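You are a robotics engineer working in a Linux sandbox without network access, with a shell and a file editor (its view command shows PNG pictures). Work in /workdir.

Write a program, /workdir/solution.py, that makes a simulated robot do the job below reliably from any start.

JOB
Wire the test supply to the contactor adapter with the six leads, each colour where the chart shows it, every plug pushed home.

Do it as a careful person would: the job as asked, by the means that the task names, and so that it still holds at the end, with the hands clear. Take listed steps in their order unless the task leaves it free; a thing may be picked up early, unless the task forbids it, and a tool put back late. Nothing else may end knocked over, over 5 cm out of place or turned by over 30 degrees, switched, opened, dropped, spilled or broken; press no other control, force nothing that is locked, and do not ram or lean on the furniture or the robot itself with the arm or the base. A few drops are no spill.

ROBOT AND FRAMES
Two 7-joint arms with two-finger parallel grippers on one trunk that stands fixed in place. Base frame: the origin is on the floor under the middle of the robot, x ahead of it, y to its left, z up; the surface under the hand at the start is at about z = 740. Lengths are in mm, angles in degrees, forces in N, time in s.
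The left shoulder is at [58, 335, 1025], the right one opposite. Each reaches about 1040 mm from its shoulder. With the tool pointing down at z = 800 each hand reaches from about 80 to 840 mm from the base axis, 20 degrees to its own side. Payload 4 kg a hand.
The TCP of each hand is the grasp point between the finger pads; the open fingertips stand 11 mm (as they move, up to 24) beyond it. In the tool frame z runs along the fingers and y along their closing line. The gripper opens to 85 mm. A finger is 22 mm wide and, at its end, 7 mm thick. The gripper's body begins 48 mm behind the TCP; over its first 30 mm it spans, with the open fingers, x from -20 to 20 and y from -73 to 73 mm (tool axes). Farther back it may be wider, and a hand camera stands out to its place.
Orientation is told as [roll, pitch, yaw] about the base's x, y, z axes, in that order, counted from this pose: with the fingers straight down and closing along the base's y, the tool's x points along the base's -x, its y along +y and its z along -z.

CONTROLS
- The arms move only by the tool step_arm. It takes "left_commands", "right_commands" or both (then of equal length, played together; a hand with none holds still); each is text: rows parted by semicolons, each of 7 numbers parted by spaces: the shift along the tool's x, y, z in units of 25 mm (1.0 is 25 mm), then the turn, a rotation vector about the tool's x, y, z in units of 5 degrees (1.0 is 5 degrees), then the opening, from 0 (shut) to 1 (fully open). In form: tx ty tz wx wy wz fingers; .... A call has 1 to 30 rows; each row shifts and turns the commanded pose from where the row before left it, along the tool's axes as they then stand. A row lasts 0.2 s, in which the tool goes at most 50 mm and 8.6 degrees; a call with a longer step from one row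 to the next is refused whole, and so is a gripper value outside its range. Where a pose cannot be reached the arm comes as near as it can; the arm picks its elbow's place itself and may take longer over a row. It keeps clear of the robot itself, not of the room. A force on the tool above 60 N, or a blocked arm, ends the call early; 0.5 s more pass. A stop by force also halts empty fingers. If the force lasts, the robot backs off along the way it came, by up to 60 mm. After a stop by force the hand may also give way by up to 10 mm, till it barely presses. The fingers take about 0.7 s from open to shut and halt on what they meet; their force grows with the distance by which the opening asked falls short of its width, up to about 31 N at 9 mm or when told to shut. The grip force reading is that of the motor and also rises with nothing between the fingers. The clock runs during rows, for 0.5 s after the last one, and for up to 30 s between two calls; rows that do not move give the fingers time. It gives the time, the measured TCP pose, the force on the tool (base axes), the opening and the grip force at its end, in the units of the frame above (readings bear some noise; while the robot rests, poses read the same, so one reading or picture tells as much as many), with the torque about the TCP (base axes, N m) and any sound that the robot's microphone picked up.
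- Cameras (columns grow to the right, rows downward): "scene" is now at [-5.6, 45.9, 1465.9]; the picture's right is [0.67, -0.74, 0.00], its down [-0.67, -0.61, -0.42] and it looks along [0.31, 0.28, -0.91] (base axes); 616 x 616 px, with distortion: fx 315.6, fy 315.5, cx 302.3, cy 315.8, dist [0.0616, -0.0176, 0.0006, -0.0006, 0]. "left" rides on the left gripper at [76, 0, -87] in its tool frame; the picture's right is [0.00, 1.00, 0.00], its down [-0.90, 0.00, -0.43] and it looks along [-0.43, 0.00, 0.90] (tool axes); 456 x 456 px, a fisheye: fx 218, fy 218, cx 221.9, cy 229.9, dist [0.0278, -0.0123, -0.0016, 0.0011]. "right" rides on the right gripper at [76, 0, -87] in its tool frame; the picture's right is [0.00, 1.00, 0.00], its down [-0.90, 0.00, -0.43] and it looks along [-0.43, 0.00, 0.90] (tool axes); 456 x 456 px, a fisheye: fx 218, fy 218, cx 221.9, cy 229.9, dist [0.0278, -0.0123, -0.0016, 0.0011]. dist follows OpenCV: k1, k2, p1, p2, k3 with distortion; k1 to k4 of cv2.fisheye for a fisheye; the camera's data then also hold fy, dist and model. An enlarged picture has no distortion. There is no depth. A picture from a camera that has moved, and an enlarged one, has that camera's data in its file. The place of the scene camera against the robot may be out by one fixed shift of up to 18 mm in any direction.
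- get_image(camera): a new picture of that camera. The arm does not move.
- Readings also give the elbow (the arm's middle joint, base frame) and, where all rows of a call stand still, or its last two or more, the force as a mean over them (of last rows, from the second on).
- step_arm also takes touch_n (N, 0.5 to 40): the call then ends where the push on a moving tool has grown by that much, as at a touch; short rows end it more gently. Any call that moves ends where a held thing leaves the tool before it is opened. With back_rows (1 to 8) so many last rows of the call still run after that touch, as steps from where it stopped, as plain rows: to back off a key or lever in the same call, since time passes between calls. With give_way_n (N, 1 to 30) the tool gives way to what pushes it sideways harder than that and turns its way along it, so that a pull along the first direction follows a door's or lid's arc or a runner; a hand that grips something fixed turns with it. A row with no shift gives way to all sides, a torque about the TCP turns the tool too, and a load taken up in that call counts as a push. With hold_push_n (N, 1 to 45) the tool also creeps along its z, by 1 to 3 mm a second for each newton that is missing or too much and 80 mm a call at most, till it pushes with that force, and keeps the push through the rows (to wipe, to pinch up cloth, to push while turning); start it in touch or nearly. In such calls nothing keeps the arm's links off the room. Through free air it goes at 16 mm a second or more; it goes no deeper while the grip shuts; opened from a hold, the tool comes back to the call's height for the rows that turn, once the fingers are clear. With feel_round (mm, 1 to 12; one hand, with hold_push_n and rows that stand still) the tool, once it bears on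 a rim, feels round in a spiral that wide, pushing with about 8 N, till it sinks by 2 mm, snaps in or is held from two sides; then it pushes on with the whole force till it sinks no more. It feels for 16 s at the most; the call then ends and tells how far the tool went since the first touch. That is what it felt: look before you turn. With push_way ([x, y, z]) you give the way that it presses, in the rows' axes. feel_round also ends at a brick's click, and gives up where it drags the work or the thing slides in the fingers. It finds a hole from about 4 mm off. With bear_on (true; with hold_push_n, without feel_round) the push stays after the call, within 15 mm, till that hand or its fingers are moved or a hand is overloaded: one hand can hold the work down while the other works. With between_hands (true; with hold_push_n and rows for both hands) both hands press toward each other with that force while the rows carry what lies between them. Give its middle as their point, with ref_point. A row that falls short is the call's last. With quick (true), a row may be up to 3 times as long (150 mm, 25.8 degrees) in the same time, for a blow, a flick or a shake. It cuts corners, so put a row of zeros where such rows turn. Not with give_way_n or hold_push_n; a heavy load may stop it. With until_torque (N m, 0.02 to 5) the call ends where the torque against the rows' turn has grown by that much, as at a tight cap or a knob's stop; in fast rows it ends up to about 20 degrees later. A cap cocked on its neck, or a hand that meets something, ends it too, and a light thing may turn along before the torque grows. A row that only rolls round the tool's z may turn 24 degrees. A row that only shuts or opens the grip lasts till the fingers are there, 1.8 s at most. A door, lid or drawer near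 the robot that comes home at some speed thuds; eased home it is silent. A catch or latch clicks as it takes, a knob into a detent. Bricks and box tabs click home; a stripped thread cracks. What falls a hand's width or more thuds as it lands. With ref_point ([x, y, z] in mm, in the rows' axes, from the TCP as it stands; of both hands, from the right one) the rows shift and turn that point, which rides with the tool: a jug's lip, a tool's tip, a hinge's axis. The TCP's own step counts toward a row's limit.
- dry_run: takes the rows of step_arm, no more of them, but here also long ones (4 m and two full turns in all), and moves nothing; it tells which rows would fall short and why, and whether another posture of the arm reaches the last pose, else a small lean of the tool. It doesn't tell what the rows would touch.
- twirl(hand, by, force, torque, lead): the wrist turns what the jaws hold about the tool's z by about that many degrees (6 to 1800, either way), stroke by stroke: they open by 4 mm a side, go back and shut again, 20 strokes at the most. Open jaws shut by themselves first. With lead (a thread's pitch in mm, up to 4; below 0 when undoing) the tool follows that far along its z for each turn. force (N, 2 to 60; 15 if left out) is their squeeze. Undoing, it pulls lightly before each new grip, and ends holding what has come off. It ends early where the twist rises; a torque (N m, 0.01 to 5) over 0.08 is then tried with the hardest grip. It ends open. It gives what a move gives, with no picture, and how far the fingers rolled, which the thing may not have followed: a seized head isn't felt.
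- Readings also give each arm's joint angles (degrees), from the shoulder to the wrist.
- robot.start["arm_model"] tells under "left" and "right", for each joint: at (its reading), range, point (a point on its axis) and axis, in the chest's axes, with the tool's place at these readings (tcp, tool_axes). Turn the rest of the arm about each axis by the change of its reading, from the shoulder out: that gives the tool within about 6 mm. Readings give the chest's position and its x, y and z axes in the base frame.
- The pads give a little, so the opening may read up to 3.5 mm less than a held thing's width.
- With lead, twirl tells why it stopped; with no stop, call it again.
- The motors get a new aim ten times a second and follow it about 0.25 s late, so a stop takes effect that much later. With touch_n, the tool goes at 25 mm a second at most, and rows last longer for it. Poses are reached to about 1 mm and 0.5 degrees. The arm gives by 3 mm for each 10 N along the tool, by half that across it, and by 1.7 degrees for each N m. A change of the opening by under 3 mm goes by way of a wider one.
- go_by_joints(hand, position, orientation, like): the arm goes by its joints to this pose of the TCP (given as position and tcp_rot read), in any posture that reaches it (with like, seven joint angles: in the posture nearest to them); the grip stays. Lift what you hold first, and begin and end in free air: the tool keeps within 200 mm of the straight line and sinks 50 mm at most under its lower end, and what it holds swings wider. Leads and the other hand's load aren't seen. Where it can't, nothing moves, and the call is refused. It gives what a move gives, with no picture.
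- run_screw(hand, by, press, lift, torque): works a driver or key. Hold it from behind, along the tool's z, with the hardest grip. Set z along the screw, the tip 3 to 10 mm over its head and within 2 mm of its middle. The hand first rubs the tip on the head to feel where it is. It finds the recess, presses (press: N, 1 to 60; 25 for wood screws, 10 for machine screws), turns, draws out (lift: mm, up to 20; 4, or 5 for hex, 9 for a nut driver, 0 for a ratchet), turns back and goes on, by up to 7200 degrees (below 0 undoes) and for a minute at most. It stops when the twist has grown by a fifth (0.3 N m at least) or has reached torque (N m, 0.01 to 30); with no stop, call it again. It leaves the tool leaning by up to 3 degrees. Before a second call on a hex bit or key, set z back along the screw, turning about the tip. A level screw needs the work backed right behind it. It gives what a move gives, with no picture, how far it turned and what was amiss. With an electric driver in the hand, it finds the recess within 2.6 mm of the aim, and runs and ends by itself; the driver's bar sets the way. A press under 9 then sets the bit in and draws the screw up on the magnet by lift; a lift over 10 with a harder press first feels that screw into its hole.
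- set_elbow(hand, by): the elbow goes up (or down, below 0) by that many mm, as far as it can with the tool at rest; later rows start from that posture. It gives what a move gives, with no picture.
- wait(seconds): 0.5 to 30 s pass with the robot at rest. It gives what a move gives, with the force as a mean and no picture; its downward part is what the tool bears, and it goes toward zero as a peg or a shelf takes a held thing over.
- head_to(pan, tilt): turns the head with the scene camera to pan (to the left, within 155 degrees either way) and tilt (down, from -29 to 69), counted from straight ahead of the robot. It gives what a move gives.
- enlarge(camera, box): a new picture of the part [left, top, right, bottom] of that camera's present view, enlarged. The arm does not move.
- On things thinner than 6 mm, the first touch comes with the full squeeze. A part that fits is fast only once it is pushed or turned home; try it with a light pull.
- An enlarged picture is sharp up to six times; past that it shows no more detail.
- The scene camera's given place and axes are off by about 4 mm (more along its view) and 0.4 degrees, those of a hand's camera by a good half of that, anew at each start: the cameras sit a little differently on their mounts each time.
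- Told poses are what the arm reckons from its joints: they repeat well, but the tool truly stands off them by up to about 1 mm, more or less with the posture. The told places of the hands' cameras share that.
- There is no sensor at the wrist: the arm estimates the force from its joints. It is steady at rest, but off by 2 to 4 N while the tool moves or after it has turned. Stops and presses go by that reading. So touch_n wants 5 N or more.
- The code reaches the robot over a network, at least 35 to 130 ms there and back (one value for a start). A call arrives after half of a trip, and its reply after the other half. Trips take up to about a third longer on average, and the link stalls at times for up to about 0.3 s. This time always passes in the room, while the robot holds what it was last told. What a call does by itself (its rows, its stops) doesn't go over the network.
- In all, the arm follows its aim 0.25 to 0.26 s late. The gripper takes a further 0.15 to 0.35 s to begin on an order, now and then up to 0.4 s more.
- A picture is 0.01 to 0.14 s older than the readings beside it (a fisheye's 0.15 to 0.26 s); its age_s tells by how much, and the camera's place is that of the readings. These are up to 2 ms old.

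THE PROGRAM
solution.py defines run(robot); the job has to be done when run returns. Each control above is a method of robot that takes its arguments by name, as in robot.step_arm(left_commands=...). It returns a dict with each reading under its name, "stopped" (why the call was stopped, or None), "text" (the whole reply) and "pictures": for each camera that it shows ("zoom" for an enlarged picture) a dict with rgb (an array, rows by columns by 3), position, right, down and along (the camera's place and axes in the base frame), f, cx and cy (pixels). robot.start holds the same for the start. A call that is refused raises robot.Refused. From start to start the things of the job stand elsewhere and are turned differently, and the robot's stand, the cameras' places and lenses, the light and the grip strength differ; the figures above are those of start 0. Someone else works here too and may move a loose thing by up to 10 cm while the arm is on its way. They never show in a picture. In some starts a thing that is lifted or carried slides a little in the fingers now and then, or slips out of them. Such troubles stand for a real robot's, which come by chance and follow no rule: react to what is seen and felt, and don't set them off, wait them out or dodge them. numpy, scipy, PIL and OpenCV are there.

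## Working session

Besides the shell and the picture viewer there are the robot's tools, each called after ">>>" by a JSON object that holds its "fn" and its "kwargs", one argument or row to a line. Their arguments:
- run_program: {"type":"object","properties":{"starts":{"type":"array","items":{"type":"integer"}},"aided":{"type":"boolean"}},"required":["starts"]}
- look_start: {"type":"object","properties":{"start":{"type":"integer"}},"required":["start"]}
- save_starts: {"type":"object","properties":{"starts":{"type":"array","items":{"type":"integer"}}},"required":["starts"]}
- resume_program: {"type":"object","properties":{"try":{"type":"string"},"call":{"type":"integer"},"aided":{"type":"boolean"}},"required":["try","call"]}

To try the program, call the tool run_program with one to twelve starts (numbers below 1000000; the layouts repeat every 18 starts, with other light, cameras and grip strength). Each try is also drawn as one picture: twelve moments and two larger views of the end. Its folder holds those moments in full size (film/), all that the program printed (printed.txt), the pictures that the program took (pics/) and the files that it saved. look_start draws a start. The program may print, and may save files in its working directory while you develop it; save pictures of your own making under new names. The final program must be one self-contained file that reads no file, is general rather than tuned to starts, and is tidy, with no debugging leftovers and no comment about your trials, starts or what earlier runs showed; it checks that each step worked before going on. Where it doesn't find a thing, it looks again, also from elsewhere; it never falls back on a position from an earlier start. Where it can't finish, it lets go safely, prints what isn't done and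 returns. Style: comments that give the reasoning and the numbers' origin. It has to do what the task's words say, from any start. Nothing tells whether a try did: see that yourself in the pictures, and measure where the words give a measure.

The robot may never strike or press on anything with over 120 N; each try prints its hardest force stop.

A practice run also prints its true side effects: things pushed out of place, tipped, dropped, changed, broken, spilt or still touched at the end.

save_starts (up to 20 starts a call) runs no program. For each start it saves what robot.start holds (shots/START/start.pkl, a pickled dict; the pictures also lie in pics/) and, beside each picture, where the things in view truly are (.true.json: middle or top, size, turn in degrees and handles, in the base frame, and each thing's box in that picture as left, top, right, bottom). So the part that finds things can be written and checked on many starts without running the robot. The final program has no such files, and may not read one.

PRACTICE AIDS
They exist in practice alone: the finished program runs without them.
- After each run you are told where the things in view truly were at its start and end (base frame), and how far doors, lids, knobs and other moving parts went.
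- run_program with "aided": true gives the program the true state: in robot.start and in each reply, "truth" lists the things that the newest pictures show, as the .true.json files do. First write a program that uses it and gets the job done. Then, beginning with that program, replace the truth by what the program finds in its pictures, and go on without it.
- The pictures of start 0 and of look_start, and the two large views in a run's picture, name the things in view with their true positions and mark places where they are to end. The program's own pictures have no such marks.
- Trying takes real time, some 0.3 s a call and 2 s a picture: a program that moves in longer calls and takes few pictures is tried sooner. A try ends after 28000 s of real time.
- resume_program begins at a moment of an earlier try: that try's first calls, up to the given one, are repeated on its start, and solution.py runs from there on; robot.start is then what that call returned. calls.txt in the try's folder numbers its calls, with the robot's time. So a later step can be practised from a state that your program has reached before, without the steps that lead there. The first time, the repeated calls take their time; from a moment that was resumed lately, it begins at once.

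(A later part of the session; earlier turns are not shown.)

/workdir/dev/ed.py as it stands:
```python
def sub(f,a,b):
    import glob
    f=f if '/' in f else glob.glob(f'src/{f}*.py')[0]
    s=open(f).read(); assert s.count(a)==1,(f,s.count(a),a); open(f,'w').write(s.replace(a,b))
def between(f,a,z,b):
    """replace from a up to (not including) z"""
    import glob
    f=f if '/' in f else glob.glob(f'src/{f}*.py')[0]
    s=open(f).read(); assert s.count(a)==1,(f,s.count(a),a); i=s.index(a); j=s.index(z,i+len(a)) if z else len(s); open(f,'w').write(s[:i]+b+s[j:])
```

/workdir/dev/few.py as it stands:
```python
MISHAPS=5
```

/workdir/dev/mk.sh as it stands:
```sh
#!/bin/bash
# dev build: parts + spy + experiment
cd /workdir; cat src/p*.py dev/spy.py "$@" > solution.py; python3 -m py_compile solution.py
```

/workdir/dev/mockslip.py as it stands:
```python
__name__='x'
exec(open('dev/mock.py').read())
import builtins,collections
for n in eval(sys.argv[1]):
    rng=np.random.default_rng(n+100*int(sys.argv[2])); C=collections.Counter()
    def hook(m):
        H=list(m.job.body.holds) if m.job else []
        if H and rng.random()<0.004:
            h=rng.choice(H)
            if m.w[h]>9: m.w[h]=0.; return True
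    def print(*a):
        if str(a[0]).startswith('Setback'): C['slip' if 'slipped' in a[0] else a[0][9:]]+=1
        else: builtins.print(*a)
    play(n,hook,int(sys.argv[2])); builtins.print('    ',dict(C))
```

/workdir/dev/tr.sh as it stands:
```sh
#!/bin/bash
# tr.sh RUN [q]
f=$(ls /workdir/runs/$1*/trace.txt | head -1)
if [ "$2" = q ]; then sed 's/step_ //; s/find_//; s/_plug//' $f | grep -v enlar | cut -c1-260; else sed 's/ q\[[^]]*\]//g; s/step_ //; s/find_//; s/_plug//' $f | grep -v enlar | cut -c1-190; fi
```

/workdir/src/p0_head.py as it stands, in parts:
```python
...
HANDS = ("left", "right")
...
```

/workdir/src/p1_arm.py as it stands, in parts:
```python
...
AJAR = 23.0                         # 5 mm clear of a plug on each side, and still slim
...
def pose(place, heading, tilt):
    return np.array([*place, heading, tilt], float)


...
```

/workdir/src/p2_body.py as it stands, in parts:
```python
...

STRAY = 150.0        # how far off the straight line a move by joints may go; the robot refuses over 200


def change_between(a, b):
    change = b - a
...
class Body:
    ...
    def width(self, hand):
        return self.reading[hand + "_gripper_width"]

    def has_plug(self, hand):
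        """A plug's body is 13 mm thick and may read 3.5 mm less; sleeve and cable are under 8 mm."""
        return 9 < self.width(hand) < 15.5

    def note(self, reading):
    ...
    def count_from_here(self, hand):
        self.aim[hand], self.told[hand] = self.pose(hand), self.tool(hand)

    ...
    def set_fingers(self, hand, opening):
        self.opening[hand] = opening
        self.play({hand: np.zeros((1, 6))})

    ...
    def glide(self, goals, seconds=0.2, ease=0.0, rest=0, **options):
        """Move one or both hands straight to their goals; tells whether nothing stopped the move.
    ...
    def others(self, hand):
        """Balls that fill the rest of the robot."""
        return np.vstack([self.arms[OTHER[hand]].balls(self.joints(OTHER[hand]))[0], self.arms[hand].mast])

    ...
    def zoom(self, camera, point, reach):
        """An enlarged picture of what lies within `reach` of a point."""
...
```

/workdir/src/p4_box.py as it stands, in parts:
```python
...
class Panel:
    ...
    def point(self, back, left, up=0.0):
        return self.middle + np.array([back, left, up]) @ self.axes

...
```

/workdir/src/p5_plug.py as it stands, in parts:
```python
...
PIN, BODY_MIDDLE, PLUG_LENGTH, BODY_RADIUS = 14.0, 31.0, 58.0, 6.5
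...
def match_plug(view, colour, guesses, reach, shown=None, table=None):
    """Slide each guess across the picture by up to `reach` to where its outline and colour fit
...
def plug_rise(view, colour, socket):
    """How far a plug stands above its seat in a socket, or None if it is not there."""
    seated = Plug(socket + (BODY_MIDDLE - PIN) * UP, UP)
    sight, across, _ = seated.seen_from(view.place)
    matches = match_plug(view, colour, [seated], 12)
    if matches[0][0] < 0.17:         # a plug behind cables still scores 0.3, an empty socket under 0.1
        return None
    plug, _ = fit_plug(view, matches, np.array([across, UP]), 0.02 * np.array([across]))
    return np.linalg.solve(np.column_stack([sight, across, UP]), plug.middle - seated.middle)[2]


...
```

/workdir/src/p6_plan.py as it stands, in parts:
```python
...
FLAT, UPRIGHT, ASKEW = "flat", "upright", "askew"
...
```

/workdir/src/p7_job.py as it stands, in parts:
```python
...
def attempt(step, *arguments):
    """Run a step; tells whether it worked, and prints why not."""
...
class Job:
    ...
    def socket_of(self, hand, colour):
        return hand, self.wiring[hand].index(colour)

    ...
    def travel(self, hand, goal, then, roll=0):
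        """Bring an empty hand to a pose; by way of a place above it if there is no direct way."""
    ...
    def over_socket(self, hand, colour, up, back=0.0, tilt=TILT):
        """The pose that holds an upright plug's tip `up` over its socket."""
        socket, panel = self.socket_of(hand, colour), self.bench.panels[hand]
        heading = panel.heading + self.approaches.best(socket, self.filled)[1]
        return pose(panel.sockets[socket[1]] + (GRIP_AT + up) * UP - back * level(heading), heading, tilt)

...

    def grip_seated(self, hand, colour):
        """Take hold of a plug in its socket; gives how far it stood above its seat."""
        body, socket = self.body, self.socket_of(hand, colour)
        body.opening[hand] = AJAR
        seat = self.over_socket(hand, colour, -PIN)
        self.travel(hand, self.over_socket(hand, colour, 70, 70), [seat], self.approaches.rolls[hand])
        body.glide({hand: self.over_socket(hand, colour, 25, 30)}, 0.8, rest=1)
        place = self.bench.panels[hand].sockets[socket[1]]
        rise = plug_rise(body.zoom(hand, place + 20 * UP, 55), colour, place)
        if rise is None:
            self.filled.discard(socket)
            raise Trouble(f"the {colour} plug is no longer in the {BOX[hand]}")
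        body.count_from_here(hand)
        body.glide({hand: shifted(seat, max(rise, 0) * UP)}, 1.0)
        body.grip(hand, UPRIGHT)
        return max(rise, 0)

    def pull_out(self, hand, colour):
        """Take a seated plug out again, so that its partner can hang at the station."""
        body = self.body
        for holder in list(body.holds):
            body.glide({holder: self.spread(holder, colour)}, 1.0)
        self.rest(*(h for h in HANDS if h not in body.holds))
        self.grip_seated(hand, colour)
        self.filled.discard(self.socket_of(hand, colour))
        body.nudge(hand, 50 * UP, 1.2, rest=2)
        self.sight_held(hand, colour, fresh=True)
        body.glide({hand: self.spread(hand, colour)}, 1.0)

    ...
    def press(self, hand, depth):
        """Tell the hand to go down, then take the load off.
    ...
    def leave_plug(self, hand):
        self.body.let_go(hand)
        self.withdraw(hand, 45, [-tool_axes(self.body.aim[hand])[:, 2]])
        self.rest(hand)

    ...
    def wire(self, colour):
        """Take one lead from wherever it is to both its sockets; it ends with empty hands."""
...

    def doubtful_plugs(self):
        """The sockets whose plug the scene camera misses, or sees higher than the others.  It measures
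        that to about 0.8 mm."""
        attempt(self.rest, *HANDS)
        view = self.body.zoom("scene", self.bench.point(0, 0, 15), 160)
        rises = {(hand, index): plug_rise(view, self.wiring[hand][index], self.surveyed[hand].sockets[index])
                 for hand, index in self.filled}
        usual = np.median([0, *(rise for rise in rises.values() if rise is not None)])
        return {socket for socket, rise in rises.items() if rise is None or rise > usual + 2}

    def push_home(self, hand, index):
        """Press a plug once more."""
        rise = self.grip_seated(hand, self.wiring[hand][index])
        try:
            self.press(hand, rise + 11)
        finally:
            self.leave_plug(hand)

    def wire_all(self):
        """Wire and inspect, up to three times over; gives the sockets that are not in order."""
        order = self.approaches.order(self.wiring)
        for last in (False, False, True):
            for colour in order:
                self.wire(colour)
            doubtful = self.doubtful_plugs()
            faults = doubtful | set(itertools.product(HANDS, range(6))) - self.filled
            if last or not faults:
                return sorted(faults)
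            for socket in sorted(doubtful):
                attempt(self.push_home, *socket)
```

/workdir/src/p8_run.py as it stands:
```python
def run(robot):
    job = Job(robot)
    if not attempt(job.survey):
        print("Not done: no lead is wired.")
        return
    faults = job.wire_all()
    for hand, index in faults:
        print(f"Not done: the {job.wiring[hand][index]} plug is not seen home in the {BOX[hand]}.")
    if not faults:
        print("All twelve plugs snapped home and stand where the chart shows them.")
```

```bash
cd /workdir && cat > tmp/e.py <<'E'
exec(open('dev/ed.py').read())
between('p7','    def grip_seated(self, hand, colour):','    def pull_out','''    def grip_seated(self, hand, colour, higher=0.0):
        """Take hold of a plug in its socket.  Others may hide it, so the fingers tell whether it is there."""
        body = self.body
        body.opening[hand] = AJAR
        grip = self.over_socket(hand, colour, higher - PIN)
        self.travel(hand, self.over_socket(hand, colour, 70, 70), [grip], self.approaches.rolls[hand])
        body.glide({hand: self.over_socket(hand, colour, 25, 30)}, 0.8, rest=1)
        body.count_from_here(hand)
        body.glide({hand: grip}, 1.0)
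        body.set_fingers(hand, 0)
        if body.width(hand) < PLUG_WIDTHS[0]:
            self.filled.discard(self.socket_of(hand, colour))
        body.grip(hand, UPRIGHT)

''')
sub('p2','''        """A plug's body is 13 mm thick and may read 3.5 mm less; sleeve and cable are under 8 mm."""
        return 9 < self.width(hand) < 15.5
''','''        return PLUG_WIDTHS[0] < self.width(hand) < PLUG_WIDTHS[1]
''')
sub('p2','''the robot refuses over 200
''','''the robot refuses over 200
# A plug's body is 13 mm thick and may read 3.5 mm less; its sleeve and cable are under 8 mm.
PLUG_WIDTHS = (9.0, 15.5)
''')
between('p7','    def doubtful_plugs(self):',None,'''    def doubtful_plugs(self):
        """The sockets whose plug the scene camera misses, or sees higher than the others.  It measures
        that to about 0.8 mm unless a cable is in the way."""
        attempt(self.rest, *HANDS)
        view = self.body.zoom("scene", self.bench.point(0, 0, 15), 160)
        rises = {(hand, index): plug_rise(view, self.wiring[hand][index], self.surveyed[hand].sockets[index])
                 for hand, index in self.filled}
        usual = np.median([0, *(rise for rise in rises.values() if rise is not None)])
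        # A plug that has snapped home pops as it leaves its seat, so without a pop there is less to fear.
        limit = usual + (2 if any("pop" in sound for sound in self.body.sounds) else 5)
        return sorted(socket for socket, rise in rises.items() if rise is None or rise > limit)

    def push_home(self, hand, index):
        """Press a plug once more, held so high that its whole pin could still go in."""
        self.grip_seated(hand, self.wiring[hand][index], 5)
        try:
            for _ in range(3):
                before = self.body.pose(hand)[2]
                self.press(hand, 11)
                if before - self.body.pose(hand)[2] < 1.5:
                    break
        finally:
            self.leave_plug(hand)

    def wire_all(self):
        """Wire and inspect, up to three times over; gives the sockets that are not in order."""
        order = self.approaches.order(self.wiring)
        for _ in range(3):
            for colour in order:
                self.wire(colour)
            heard = len(self.body.sounds)
            faults = {socket for socket in self.doubtful_plugs() if not attempt(self.push_home, *socket)}
            faults |= set(itertools.product(HANDS, range(6))) - self.filled
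            if not faults and not any("pop" in sound for sound in self.body.sounds[heard:]):
                break
        attempt(self.rest, *HANDS)
        return sorted(faults)


''')
sub('p8','is not seen home in','is not known to be home in')
sub('p5','match_plug(view, colour, [seated], 12)','match_plug(view, colour, [seated], 9)')
sub('p5',"""    if matches[0][0] < 0.17:         # a plug behind cables still scores 0.3, an empty socket under 0.1""","""    if matches[0][0] < 0.13:         # a plug behind cables still scores over 0.15, an empty socket under 0.1""")
E
python3 tmp/e.py; sed -n 545,590p runs/025_start14/trace.txt | grep "press\|grip" | cut -c1-150
```

```text
#410 [1237|622.9] step_ grip_seated<push_home | l [510.8,29.5,861.2] [-40,-4] F[1.7,-4.4,0.0] w22.8 q[11,50,-58,117,103,65,55]
#411 [1238|622.9] enlar grip_seated<push_home pic102
#412 [1244|624.5] step_ grip_seated<push_home | l [541.8,27.7,832.2] [-40,-4] F[2.1,-4.3,-0.4] w22.8 q[11,54,-54,113,107,63,56]
#413 [1248|625.6] step_ set_fingers<grip | l [541.6,27.5,832.3] [-40,-4] F[2.3,-4.2,-0.6] w13.7 q[11,54,-54,113,107,63,56]
#414 [1255|627.2] step_ nudge<press | l [542.8,27.0,829.5] [-42,-4] F[-3.1,0.8,29.1] w13.2 q[12,55,-53,114,110,64,53]
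#415 [1259|627.9] step_ nudge<press | l [542.3,27.3,829.7] [-40,-4] F[5.0,-4.2,-0.2] w13.2 q[11,55,-54,114,109,64,55]
```

```bash
cd /workdir && timeout 280 python3 dev/mockslip.py "[2]" 1 2>&1 | tail -12 | cut -c1-200; dev/mk.sh dev/full.py dev/few.py
```

```text
2 33s cpu, sim 819, joints 7, pics 116 blac grey red brow gree blue [-110.   -0.] [(-20, -20), (30, 30)] [-1, 1]
     {'arms': (9.1, 'press<plug_in<connect<next_step<wire:green'), 'room': (3.2, 'withdraw<leave_plug<plug_in<connect<next_step<wire:black')}
     {'slip': 9}
```

>>> {"fn": "run_program", "kwargs": {
  "starts": [19,35,34,22],
  "aided": true
}}

```text
start 19: the program ran to its end; ended at 621 s after 390 calls; force stops 0; side effects: none; picture: runs/026_start19/film.png
truly, at the start (base frame, mm): red lead middle [727.0, 388.0, 743.0]; red plug middle [776.0, 290.0, 746.0], turned -165.0 degrees; red plug middle [734.0, 279.0, 746.0], turned -165.0 degrees; grey lead middle [626.0, 335.0, 743.0]; grey plug middle [675.0, 237.0, 746.0], turned -165.0 degrees; grey plug middle [633.0, 226.0, 746.0], turned -165.0 degrees; green lead middle [576.0, 209.0, 743.0]; green plug middle [667.0, 148.0, 746.0], turned -135.0 degrees; green plug middle [636.0, 117.0, 746.0], turned -135.0 degrees; brown lead middle [456.0, 166.0, 743.0]; brown plug middle [546.0, 103.0, 746.0], turned -137.0 degrees; brown plug middle [513.0, 73.0, 746.0], turned -137.0 degrees; blue lead middle [402.0, 79.0, 743.0]; blue plug middle [495.0, 20.0, 746.0], turned -134.0 degrees; blue plug middle [464.0, -11.0, 746.0], turned -134.0 degrees; black lead middle [335.0, 27.0, 743.0]
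truly, at the end (base frame, mm): red lead middle [663.0, -20.0, 824.0]; red plug middle [576.0, -54.0, 800.0], turned 151.0 degrees; red plug middle [686.0, 58.0, 800.0], turned -128.0 degrees; grey lead middle [718.0, -44.0, 883.0]; grey plug middle [719.0, 21.0, 800.0], turned -88.0 degrees; grey plug middle [642.0, -56.0, 800.0], turned 178.0 degrees; green lead middle [714.0, 17.0, 878.0]; green plug middle [717.0, 86.0, 800.0], turned -106.0 degrees; green plug middle [633.0, 9.0, 800.0], turned -168.0 degrees; brown lead middle [742.0, -6.0, 887.0]; brown plug middle [781.0, 78.0, 800.0], turned -105.0 degrees; brown plug middle [670.0, -25.0, 800.0], turned -162.0 degrees; blue lead middle [685.0, 28.0, 889.0]; blue plug middle [747.0, 115.0, 800.0], turned -104.0 degrees; blue plug middle [605.0, -23.0, 800.0], turned -171.0 degrees; black lead middle [703.0, -52.0, 874.0]
#78 Setback: the grey plug is not where it was seen.
#387 All twelve plugs snapped home and stand where the chart shows them.

start 35: the program ran to its end; ended at 614 s after 394 calls; force stops 0; side effects: none; picture: runs/026_start35/film.png
truly, at the start (base frame, mm): red lead middle [589.0, 137.0, 743.0]; red plug middle [681.0, 79.0, 746.0], turned -134.0 degrees; red plug middle [651.0, 47.0, 746.0], turned -134.0 degrees; grey lead middle [655.0, 78.0, 744.0]; grey plug middle [736.0, 7.0, 746.0], turned -144.0 degrees; grey plug middle [700.0, -19.0, 746.0], turned -144.0 degrees; green lead middle [547.0, -38.0, 743.0]; green plug middle [646.0, -84.0, 746.0], turned -126.0 degrees; green plug middle [620.0, -120.0, 746.0], turned -126.0 degrees; brown lead middle [491.0, -65.0, 743.0]; brown plug middle [581.0, -127.0, 746.0], turned -136.0 degrees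; brown plug middle [550.0, -158.0, 746.0], turned -136.0 degrees; blue lead middle [384.0, -132.0, 743.0]; blue plug middle [483.0, -179.0, 746.0], turned -127.0 degrees; blue plug middle [456.0, -214.0, 746.0], turned -127.0 degrees; black lead middle [337.0, -246.0, 743.0]
truly, at the end (base frame, mm): red lead middle [661.0, -217.0, 828.0]; red plug middle [576.0, -265.0, 800.0], turned 158.0 degrees; red plug middle [695.0, -163.0, 800.0], turned -143.0 degrees; grey lead middle [712.0, -246.0, 890.0]; grey plug middle [731.0, -199.0, 800.0], turned -88.0 degrees; grey plug middle [641.0, -271.0, 800.0], turned 161.0 degrees; green lead middle [710.0, -199.0, 886.0]; green plug middle [725.0, -134.0, 800.0], turned -119.0 degrees; green plug middle [636.0, -206.0, 800.0], turned -168.0 degrees; brown lead middle [743.0, -222.0, 888.0]; brown plug middle [790.0, -139.0, 800.0], turned -115.0 degrees; brown plug middle [671.0, -242.0, 800.0], turned -159.0 degrees; blue lead middle [691.0, -192.0, 887.0]; blue plug middle [755.0, -104.0, 800.0], turned -115.0 degrees; blue plug middle [606.0, -236.0, 800.0], turned -162.0 degrees; black lead middle [700.0, -262.0, 880.0]
#378 All twelve plugs snapped home and stand where the chart shows them.

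start 34: the program ran to its end; ended at 1551 s after 1078 calls; force stops 0; side effects: blue test lead is still touched; picture: runs/026_start34/film.png
truly, at the start (base frame, mm): red lead middle [306.0, 235.0, 743.0]; red plug middle [403.0, 286.0, 746.0], turned -74.0 degrees; red plug middle [415.0, 244.0, 746.0], turned -74.0 degrees; grey lead middle [250.0, 86.0, 744.0]; grey plug middle [324.0, 166.0, 746.0], turned -55.0 degrees; grey plug middle [352.0, 129.0, 746.0], turned -55.0 degrees; green lead middle [281.0, 79.0, 744.0]; green plug middle [391.0, 80.0, 746.0], turned -101.0 degrees; green plug middle [383.0, 36.0, 746.0], turned -100.0 degrees; brown lead middle [292.0, -78.0, 743.0]; brown plug middle [395.0, -41.0, 746.0], turned -82.0 degrees; brown plug middle [401.0, -84.0, 746.0], turned -82.0 degrees; blue lead middle [291.0, -124.0, 746.0]; blue plug middle [394.0, -112.0, 747.0], turned 104.0 degrees; blue plug middle [391.0, -153.0, 746.0], turned 67.0 degrees; black lead middle [283.0, -212.0, 743.0]
truly, at the end (base frame, mm): red lead middle [456.0, -70.0, 847.0]; red plug middle [457.0, 8.0, 801.0], turned -12.0 degrees; red plug middle [506.0, -130.0, 800.0], turned -111.0 degrees; grey lead middle [534.0, 23.0, 830.0]; grey plug middle [459.0, 57.0, 801.0], turned -15.0 degrees; grey plug middle [555.0, -87.0, 800.0], turned -89.0 degrees; green lead middle [463.0, -86.0, 804.0]; green plug middle [404.0, -164.0, 747.0], turned 50.0 degrees; green plug middle [436.0, 36.0, 792.0], turned 56.0 degrees; brown lead middle [493.0, 38.0, 821.0]; brown plug middle [553.0, -45.0, 800.0], turned -94.0 degrees; brown plug middle [376.0, 60.0, 800.0], turned 30.0 degrees; blue lead middle [394.0, -449.0, 1081.0];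 blue plug middle [398.0, -461.0, 935.0], turned -154.0 degrees; blue plug middle [408.0, -449.0, 1048.0], turned -50.0 degrees; black lead middle [520.0, -6.0, 829.0]
#230 Setback: the fingers met something beside the green plug.
#239 Setback: the fingers met something beside the green plug.
#248 Setback: the fingers met something beside the green plug.
#257 Setback: the fingers met something beside the green plug.
#266 Setback: the fingers met something beside the green plug.
#401 Setback: the fingers met something beside the green plug.
#483 Setback: a move was stopped in row 3 (left hand): the held thing left the tool; the commanded pose is now the measured one.
#490 Setback: the left hand shut to 0.0 mm instead of on a plug.
#560 Setback: the green plug did not enter the supply.
#1032 Setback: the left hand shut to 0.0 mm instead of on a plug.
#1039 Setback: the left hand shut to 0.0 mm instead of on a plug.
#1046 Setback: the left hand shut to 4.8 mm instead of on a plug.
#1053 Setback: the left hand shut to 0.0 mm instead of on a plug.
#1059 Setback: the left hand shut to 0.0 mm instead of on a plug.
#1072 Setback: the right arm has no free way to its goal.
#1077 Not done: the brown plug is not known to be home in the supply.
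#1077 Not done: the black plug is not known to be home in the supply.
#1077 Not done: the grey plug is not known to be home in the supply.
#1077 Not done: the blue plug is not known to be home in the supply.
#1077 Not done: the green plug is not known to be home in the supply.
#1077 Not done: the red plug is not known to be home in the supply.
#1077 Not done: the green plug is not known to be home in the adapter.
#1077 Not done: the blue plug is not known to be home in the adapter.

start 22: the program ran to its end; ended at 652 s after 443 calls; force stops 0; side effects: none; picture: runs/026_start22/film.png
truly, at the start (base frame, mm): red lead middle [654.0, 213.0, 744.0]; red plug middle [752.0, 166.0, 746.0], turned -125.0 degrees; red plug middle [726.0, 131.0, 746.0], turned -132.0 degrees; grey lead middle [662.0, 159.0, 743.0]; grey plug middle [728.0, 71.0, 746.0], turned -155.0 degrees; grey plug middle [688.0, 53.0, 746.0], turned -155.0 degrees; green lead middle [554.0, 39.0, 743.0]; green plug middle [647.0, -19.0, 746.0], turned -133.0 degrees; green plug middle [617.0, -51.0, 746.0], turned -133.0 degrees; brown lead middle [494.0, -25.0, 743.0]; brown plug middle [592.0, -75.0, 746.0], turned -128.0 degrees; brown plug middle [565.0, -109.0, 746.0], turned -128.0 degrees; blue lead middle [421.0, -50.0, 743.0]; blue plug middle [510.0, -119.0, 746.0], turned -138.0 degrees; blue plug middle [471.0, -144.0, 746.0], turned -138.0 degrees; black lead middle [363.0, -134.0, 743.0]
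truly, at the end (base frame, mm): red lead middle [659.0, -149.0, 839.0]; red plug middle [695.0, -92.0, 800.0], turned 29.0 degrees; red plug middle [588.0, -200.0, 800.0], turned -30.0 degrees; grey lead middle [729.0, -200.0, 875.0]; grey plug middle [731.0, -128.0, 800.0], turned -100.0 degrees; grey plug middle [653.0, -206.0, 800.0], turned 177.0 degrees; green lead middle [725.0, -133.0, 874.0]; green plug middle [725.0, -63.0, 800.0], turned -121.0 degrees; green plug middle [647.0, -141.0, 800.0], turned -168.0 degrees; brown lead middle [755.0, -156.0, 884.0]; brown plug middle [790.0, -69.0, 800.0], turned -110.0 degrees; brown plug middle [683.0, -176.0, 800.0], turned -161.0 degrees; blue lead middle [705.0, -130.0, 882.0]; blue plug middle [755.0, -34.0, 800.0], turned -105.0 degrees; blue plug middle [617.0, -170.0, 800.0], turned -140.0 degrees; black lead middle [729.0, -199.0, 849.0]
#199 Setback: the left arm has no free way to its goal.
#199 Setback: the left arm has no free way to its goal.
#199 Setback: the left arm has no free way to its goal.
#398 All twelve plugs snapped home and stand where the chart shows them.
```

```bash
cd /workdir; dev/tr.sh 026_start34 | awk '/^#222 /,/^#240 /'
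```

```text
#222 [744|351.0] withdraw<rest | l [498.8,119.1,922.0] [-40,-9] F[-1.5,1.3,0.6] w23.5
#223 [750|356.6] go_by by_joints<reach | l [381.0,441.2,1184.3] [0,-162] F[-1.3,-0.1,-1.2] w23.5
===== green
      lyings green [369.6  68.7 746.5] hd 106 cl 0.43 off [-11.9   4.7   0.5]; [391.9  72.4 746.5] hd 111 cl 0.38 off [10.7  8.5  0.5]
#225 [758|361.4] reach<travel | l [391.3,72.2,895.5] [0,111] F[-0.2,-0.4,0.5] w23.5
      lyings green [380.7  62.8 746.5] hd 110 cl 0.36 off [-0.6 -1.1  0.5]; [357.9  61.6 746.5] hd 106 cl 0.35 off [-1.5  1.6  0.5]
#227 [762|363.9] reach<travel | l [357.3,61.5,810.9] [0,106] F[-1.0,0.2,-0.7] w23.5
      lyings green [358.   61.3 746.5] hd 105 cl 0.37 off [-1.4  1.4  0.5]; [380.2  63.3 746.5] hd 109 cl 0.40 off [-1.1 -0.6  0.5]
#229 [766|365.7] pick_up<next_step | l [357.4,60.9,782.2] [0,105] F[-2.0,-0.2,0.1] w23.5
#230 [769|367.2] pick_up<next_step | l [358.1,60.9,773.9] [0,105] F[0.9,0.3,-1.1] w23.5 !! stopped in row 4 (left hand): the force on the tool changed by as much as was asked; the commanded 
>>> Setback: the fingers met something beside the green plug.
#231 [771|368.6] withdraw<rest | l [358.4,61.5,844.4] [0,105] F[0.6,0.3,-0.9] w23.5
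#232 [775|372.7] reach<rest | l [381.9,441.7,1184.3] [0,-162] F[-0.1,-0.4,-0.6] w23.5
      lyings green [369.5  68.7 746.5] hd 105 cl 0.40 off [-11.9   4.8   0.5]; [392.5  72.9 746.5] hd 110 cl 0.35 off [11.2  9.1  0.5]
#234 [783|377.6] reach<travel | l [393.0,72.9,895.1] [0,110] F[0.7,1.1,-0.4] w23.5
      lyings green [381.9  64.6 746.5] hd 110 cl 0.34 off [0.6 0.7 0.5]; [359.7  59.8 746.5] hd 105 cl 0.32 off [ 0.2 -0.2  0.5]
#236 [787|380.3] reach<travel | l [359.9,60.8,810.5] [0,105] F[1.2,0.2,-0.4] w23.5
      lyings green [358.5  61.5 746.5] hd 106 cl 0.34 off [-1.   1.6  0.5]
#238 [791|382.2] pick_up<next_step | l [358.5,61.1,782.0] [0,106] F[1.0,-1.0,-1.1] w23.5
#239 [794|383.7] pick_up<next_step | l [358.3,60.1,773.4] [0,106] F[-2.5,0.7,2.1] w23.1 !! stopped in row 4 (left hand): the force on the tool changed by as much as was asked; the commanded 
>>> Setback: the fingers met something beside the green plug.
#240 [796|385.1] withdraw<rest | l [358.7,61.2,843.2] [0,106] F[-2.5,0.7,-2.2] w23.5
```

View /workdir/runs/026_start34/film.png

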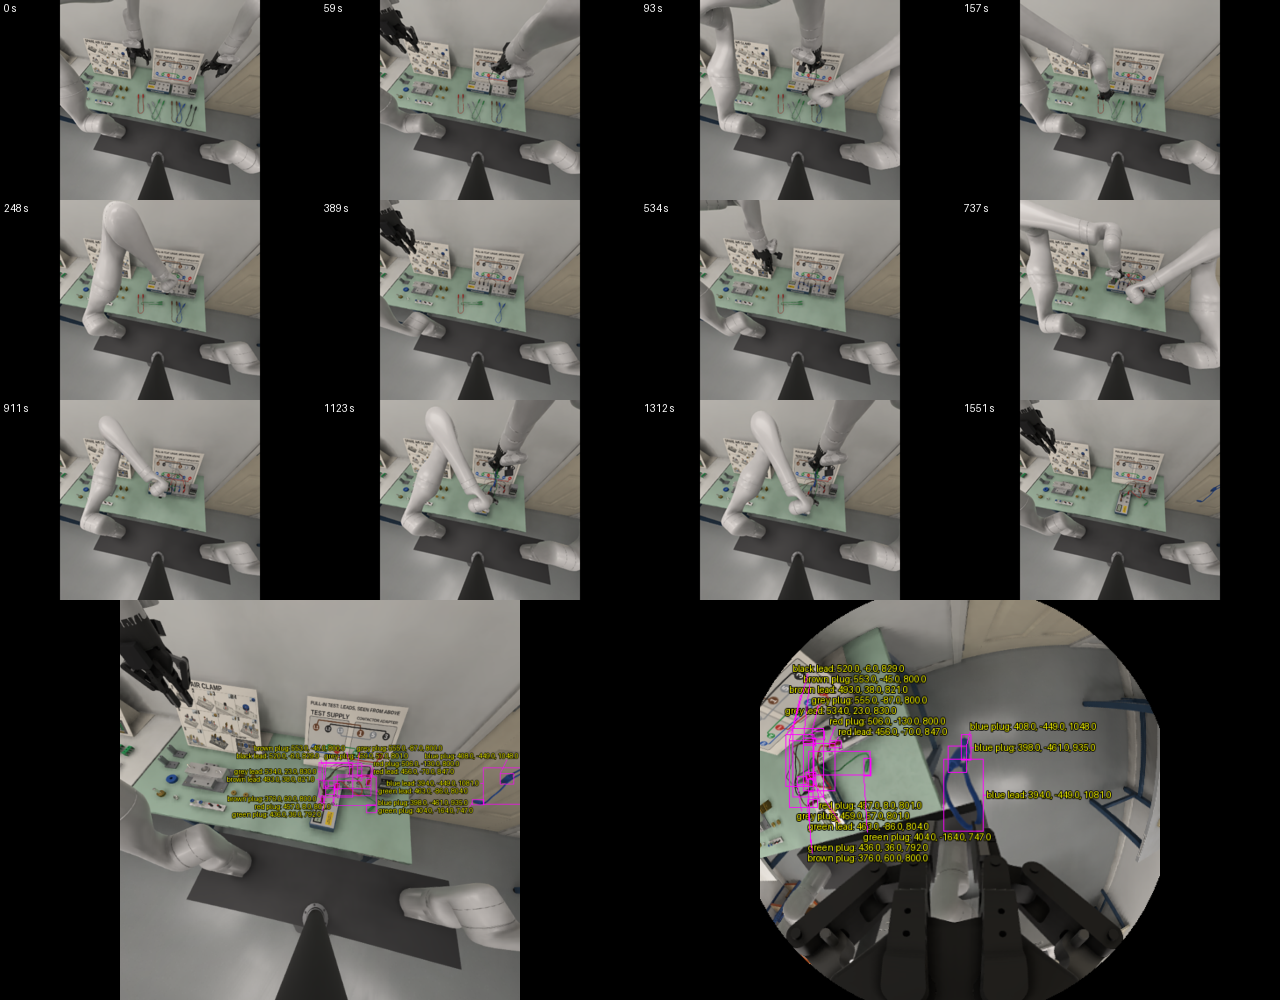

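```bash
cd /workdir && grep -n "pic" runs/026_start34/trace.txt | awk -F'[ ]' '{print $1,$4,$NF}' | awk '/#22[0-9] |#39[0-9] |#40[0-9] |#4[6-9][0-9] |#5[0-7][0-9] /' | tr '\n' ';' | cut -c1-2500; echo; dev/tr.sh 026_start34 | awk '/^#402 /,/^#412 /'; echo ...; dev/tr.sh 026_start34 | awk '/^#455 /,/^#495 /'
```

```text
305:#224 find_lead<pick_up pic64;308:#226 pick_up<next_step pic65;311:#228 pick_up<next_step pic66;313:#229 pick_up<next_step q[7,51,-55,114,58,49,-20];535:#394 doubtful_plugs<wire_all pic109;550:#395 find_lead<pick_up pic110;553:#397 pick_up<next_step pic111;556:#399 pick_up<next_step pic112;558:#400 pick_up<next_step q[12,46,-44,113,48,42,-12];559:#401 pick_up<next_step got;563:#404 find_lead<pick_up pic113;566:#406 pick_up<next_step pic114;569:#408 pick_up<next_step pic115;571:#409 pick_up<next_step q[12,46,-45,113,49,43,-13];636:#460 sight_held<line_up pic128;640:#462 sight_held<line_up pic129;654:#472 doubtful_plugs<wire_all pic130;701:#501 sight_held<pull_out pic131;712:#511 sight_hanging<catch pic132;715:#513 sight_hanging<catch pic133;718:#515 sight_held<catch pic134;723:#519 sight_held<line_up pic135;727:#521 sight_held<line_up pic136;731:#523 sight_held<line_up pic137;744:#534 sight_held<line_up pic138;748:#536 sight_held<line_up pic139;752:#538 sight_held<line_up pic140;760:#544 sight_held<line_up pic141;764:#546 sight_held<line_up pic142;772:#552 sight_held<line_up pic143;776:#554 sight_held<line_up pic144;794:#569 sight_held<pull_out pic145;800:#574 sight_hanging<catch pic146;803:#576 sight_hanging<catch pic147;806:#578 sight_hanging<catch pic148;

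#402 [1312|655.0] withdraw<rest | l [358.5,60.2,839.8] [0,105] F[0.3,1.0,-1.4] w23.5
#403 [1316|659.1] reach<rest | l [380.2,441.4,1184.0] [0,-162] F[0.9,1.1,-0.2] w23.5
      lyings green [369.6  68.6 746.5] hd 105 cl 0.20 off [10.1  8.7  0.5]; [395.9  75.4 746.5] hd 113 cl 0.15 off [10.7  8.6  0.5]
#405 [1323|664.3] reach<travel | l [395.6,74.8,894.9] [0,112] F[-0.7,1.2,0.9] w23.5
      lyings green [384.   68.3 746.5] hd 112 cl 0.19 off [-1.2  1.5  0.5]; [358.5  61.7 746.5] hd 106 cl 0.15 off [-0.9  1.8  0.5]
#407 [1327|666.8] reach<travel | l [358.2,62.0,810.5] [0,106] F[1.3,0.3,1.1] w23.5
      lyings green [358.3  60.  746.5] hd 105 cl 0.18 off [-1.2  0.1  0.5]
#409 [1330|668.6] pick_up<next_step | l [358.1,60.3,781.6] [0,105] F[-2.2,0.9,2.3] w23.5
#410 [1332|670.1] pick_up<next_step | l [357.8,59.2,768.4] [0,105] F[0.0,-0.8,4.1] w23.1
#411 [1333|671.4] set_fingers<grip | l [358.7,60.4,766.4] [0,105] F[1.1,-1.1,-1.0] w12.9
#412 [1337|673.0] nudge<pick_up | l [358.0,59.8,876.5] [0,105] F[3.0,-1.4,-2.1] w12.9
...
#455 [1521|735.5] set_fingers<let_go | r [499.5,-40.6,819.0] [-41,-4] F[1.7,-4.8,3.3] w23.1
#456 [1528|736.8] withdraw<leave | r [469.3,-38.9,853.2] [-42,-4] F[1.0,-5.8,2.9] w22.8
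#457 [1534|738.2] withdraw<rest | r [445.4,-37.8,918.9] [-41,-4] F[2.1,-6.8,3.0] w22.8
#458 [1557|743.5] go_by by_joints<reach | r [381.9,-438.6,1184.3] [0,162] F[1.1,-0.5,-0.1] w22.8
#459 [1565|745.2] connect<next_step | l [498.4,71.0,866.6] [-40,-1] F[1.2,0.0,0.6] w12.2
      held green [505.5  72.1 846.4] ax [ 0.01 -0.02  1.  ] merit 0.61 vs expected [ 0.2  0.4 -0.4] off [ 0.5  1.2 -1.6]
      fit_panel [532.4  69.7 783.2] hd -0.0 rings 2.9 moved [-0.4  0.5 -0.5]
#461 [1573|747.0] line_up<hole | l [501.7,68.7,838.8] [-40,0] F[-0.2,0.5,1.5] w12.2
      held green [509.1  69.5 818.7] ax [ 0.01 -0.01  1.  ] merit 0.54 vs expected [ 0.4 -0.2  0. ] off [ 0.1  0.5 -1.3]
      fit_panel [533.1  69.6 783.5] hd -0.1 rings 2.8 moved [ 0.3  0.4 -0.3]
#463 [1579|748.3] line_up<hole | l [500.5,68.9,838.9] [-40,0] F[0.4,1.3,1.3] w12.2
#464 [1584|749.6] nudge<press | l [501.2,68.5,830.7] [-40,0] F[2.8,-1.1,3.9] w12.2
#465 [1588|750.4] nudge<press | l [501.3,68.6,830.7] [-40,0] F[3.5,-1.8,0.4] w12.2
#466 [1594|752.0] nudge<press | l [500.5,68.5,821.0] [-41,0] F[-3.1,1.9,20.1] w12.2 !! heard: snap
#467 [1597|752.9] nudge<press | l [500.6,68.6,821.1] [-40,0] F[3.4,-2.0,1.3] w12.2
#468 [1602|754.1] set_fingers<let_go | l [500.2,69.4,820.8] [-40,0] F[0.9,1.0,-0.3] w23.5
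#469 [1605|755.4] withdraw<leave | l [471.1,69.0,855.6] [-40,0] F[1.3,-0.5,-1.4] w23.5
#470 [1610|756.8] withdraw<rest | l [447.0,69.3,921.4] [-40,0] F[0.0,0.7,-0.5] w23.5 !! heard: pop
#471 [1621|762.1] go_by by_joints<reach | l [381.3,441.2,1184.1] [0,-162] F[2.5,-0.8,-1.8] w23.5
===== blue
===== red
      plug_rise grey 2.621808094459655
      plug_rise green -0.39339168046223527
      plug_rise red -5.076257247896087
      plug_rise black 0.5345536324820273
      plug_rise red -0.8061611076380039
      plug_rise black -3.572922869325596
      plug_rise green None
      plug_rise blue -0.9173526882623931
      plug_rise brown 0.3000377758149178
      plug_rise grey 0.12537500816868624
      plug_rise blue -1.2496791687609154
      plug_rise brown 1.045943871374586
#473 [1628|767.9] reach<travel | l [434.8,236.0,1045.3] [0,97] F[1.1,-0.5,-1.0] w23.5
#474 [1632|772.4] reach<travel | l [479.5,32.4,903.7] [-40,-4] F[-1.4,1.4,0.0] w23.5
#475 [1637|774.0] grip_seated<push_home | l [519.1,30.0,859.0] [-40,-4] F[-0.5,0.3,2.4] w23.5
#476 [1645|775.6] grip_seated<push_home | l [548.6,28.9,825.8] [-40,-4] F[-1.9,1.0,1.7] w23.5
#477 [1653|777.1] set_fingers<grip_seated | l [548.3,28.6,825.6] [-40,-4] F[-1.5,-0.5,2.3] w13.3
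#478 [1657|777.9] set_fingers<grip | l [548.3,28.6,825.6] [-40,-4] F[-1.6,-0.8,2.5] w13.3
#479 [1666|779.5] nudge<press | l [548.4,28.5,825.2] [-40,-4] F[-1.3,1.0,1.1] w13.3 !! stopped in row 3 (left hand): the held thing left the tool; the commanded pose is now the measured one
#480 [1673|780.8] set_fingers<let_go | l [549.1,27.7,825.4] [-40,-4] F[-0.9,1.4,0.2] w23.1
#481 [1679|782.0] withdraw<leave | l [521.9,30.3,860.2] [-29,-4] F[0.3,0.4,0.3] w23.1
#482 [1683|783.4] withdraw<rest | l [504.5,31.5,929.0] [-30,-4] F[0.1,0.1,-0.2] w23.1
#483 [1688|788.9] go_by by_joints<reach | l [381.7,441.1,1183.7] [0,-162] F[2.2,-1.5,-2.4] w23.1
>>> Setback: a move was stopped in row 3 (left hand): the held thing left the tool; the commanded pose is now the measured one.
#484 [1692|793.2] reach<travel | l [410.2,255.5,1045.3] [0,99] F[2.5,0.2,-0.7] w23.1
#485 [1695|797.5] reach<travel | l [428.9,68.8,903.4] [-40,0] F[0.5,-0.4,-0.2] w23.1
#486 [1696|799.2] grip_seated<push_home | l [469.5,69.8,858.7] [-40,0] F[1.7,-0.1,-0.8] w23.1
#487 [1699|801.0] grip_seated<push_home | l [498.6,69.4,825.6] [-40,0] F[0.1,0.5,-0.2] w23.1
#488 [1701|802.4] set_fingers<grip_seated | l [498.7,69.5,825.7] [-40,0] F[-0.6,0.3,-0.9] w0.0
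#489 [1702|803.2] set_fingers<grip | l [498.6,69.5,825.7] [-40,0] F[-0.8,0.5,-0.6] w0.0
#490 [1703|804.7] set_fingers<let_go | l [498.6,69.5,825.7] [-40,0] F[-0.9,0.0,-0.3] w22.8
>>> Setback: the left hand shut to 0.0 mm instead of on a plug.
===== black
===== grey
===== brown
===== green
#491 [1705|806.1] withdraw<rest | l [475.3,69.3,892.0] [-40,0] F[0.1,-1.4,-2.1] w22.8
#492 [1709|810.6] reach<rest | l [431.8,255.0,1039.2] [0,99] F[2.4,-1.0,-1.1] w22.8
#493 [1712|814.8] reach<rest | l [379.7,440.4,1184.9] [0,-162] F[1.7,-2.2,-2.1] w22.8
#494 [1716|819.0] reach<travel | r [408.1,-237.7,1045.3] [0,-101] F[0.9,-2.2,0.1] w22.8
#495 [1720|823.3] reach<travel | r [425.7,-36.8,902.5] [-40,-4] F[2.1,-6.2,2.9] w22.8
```

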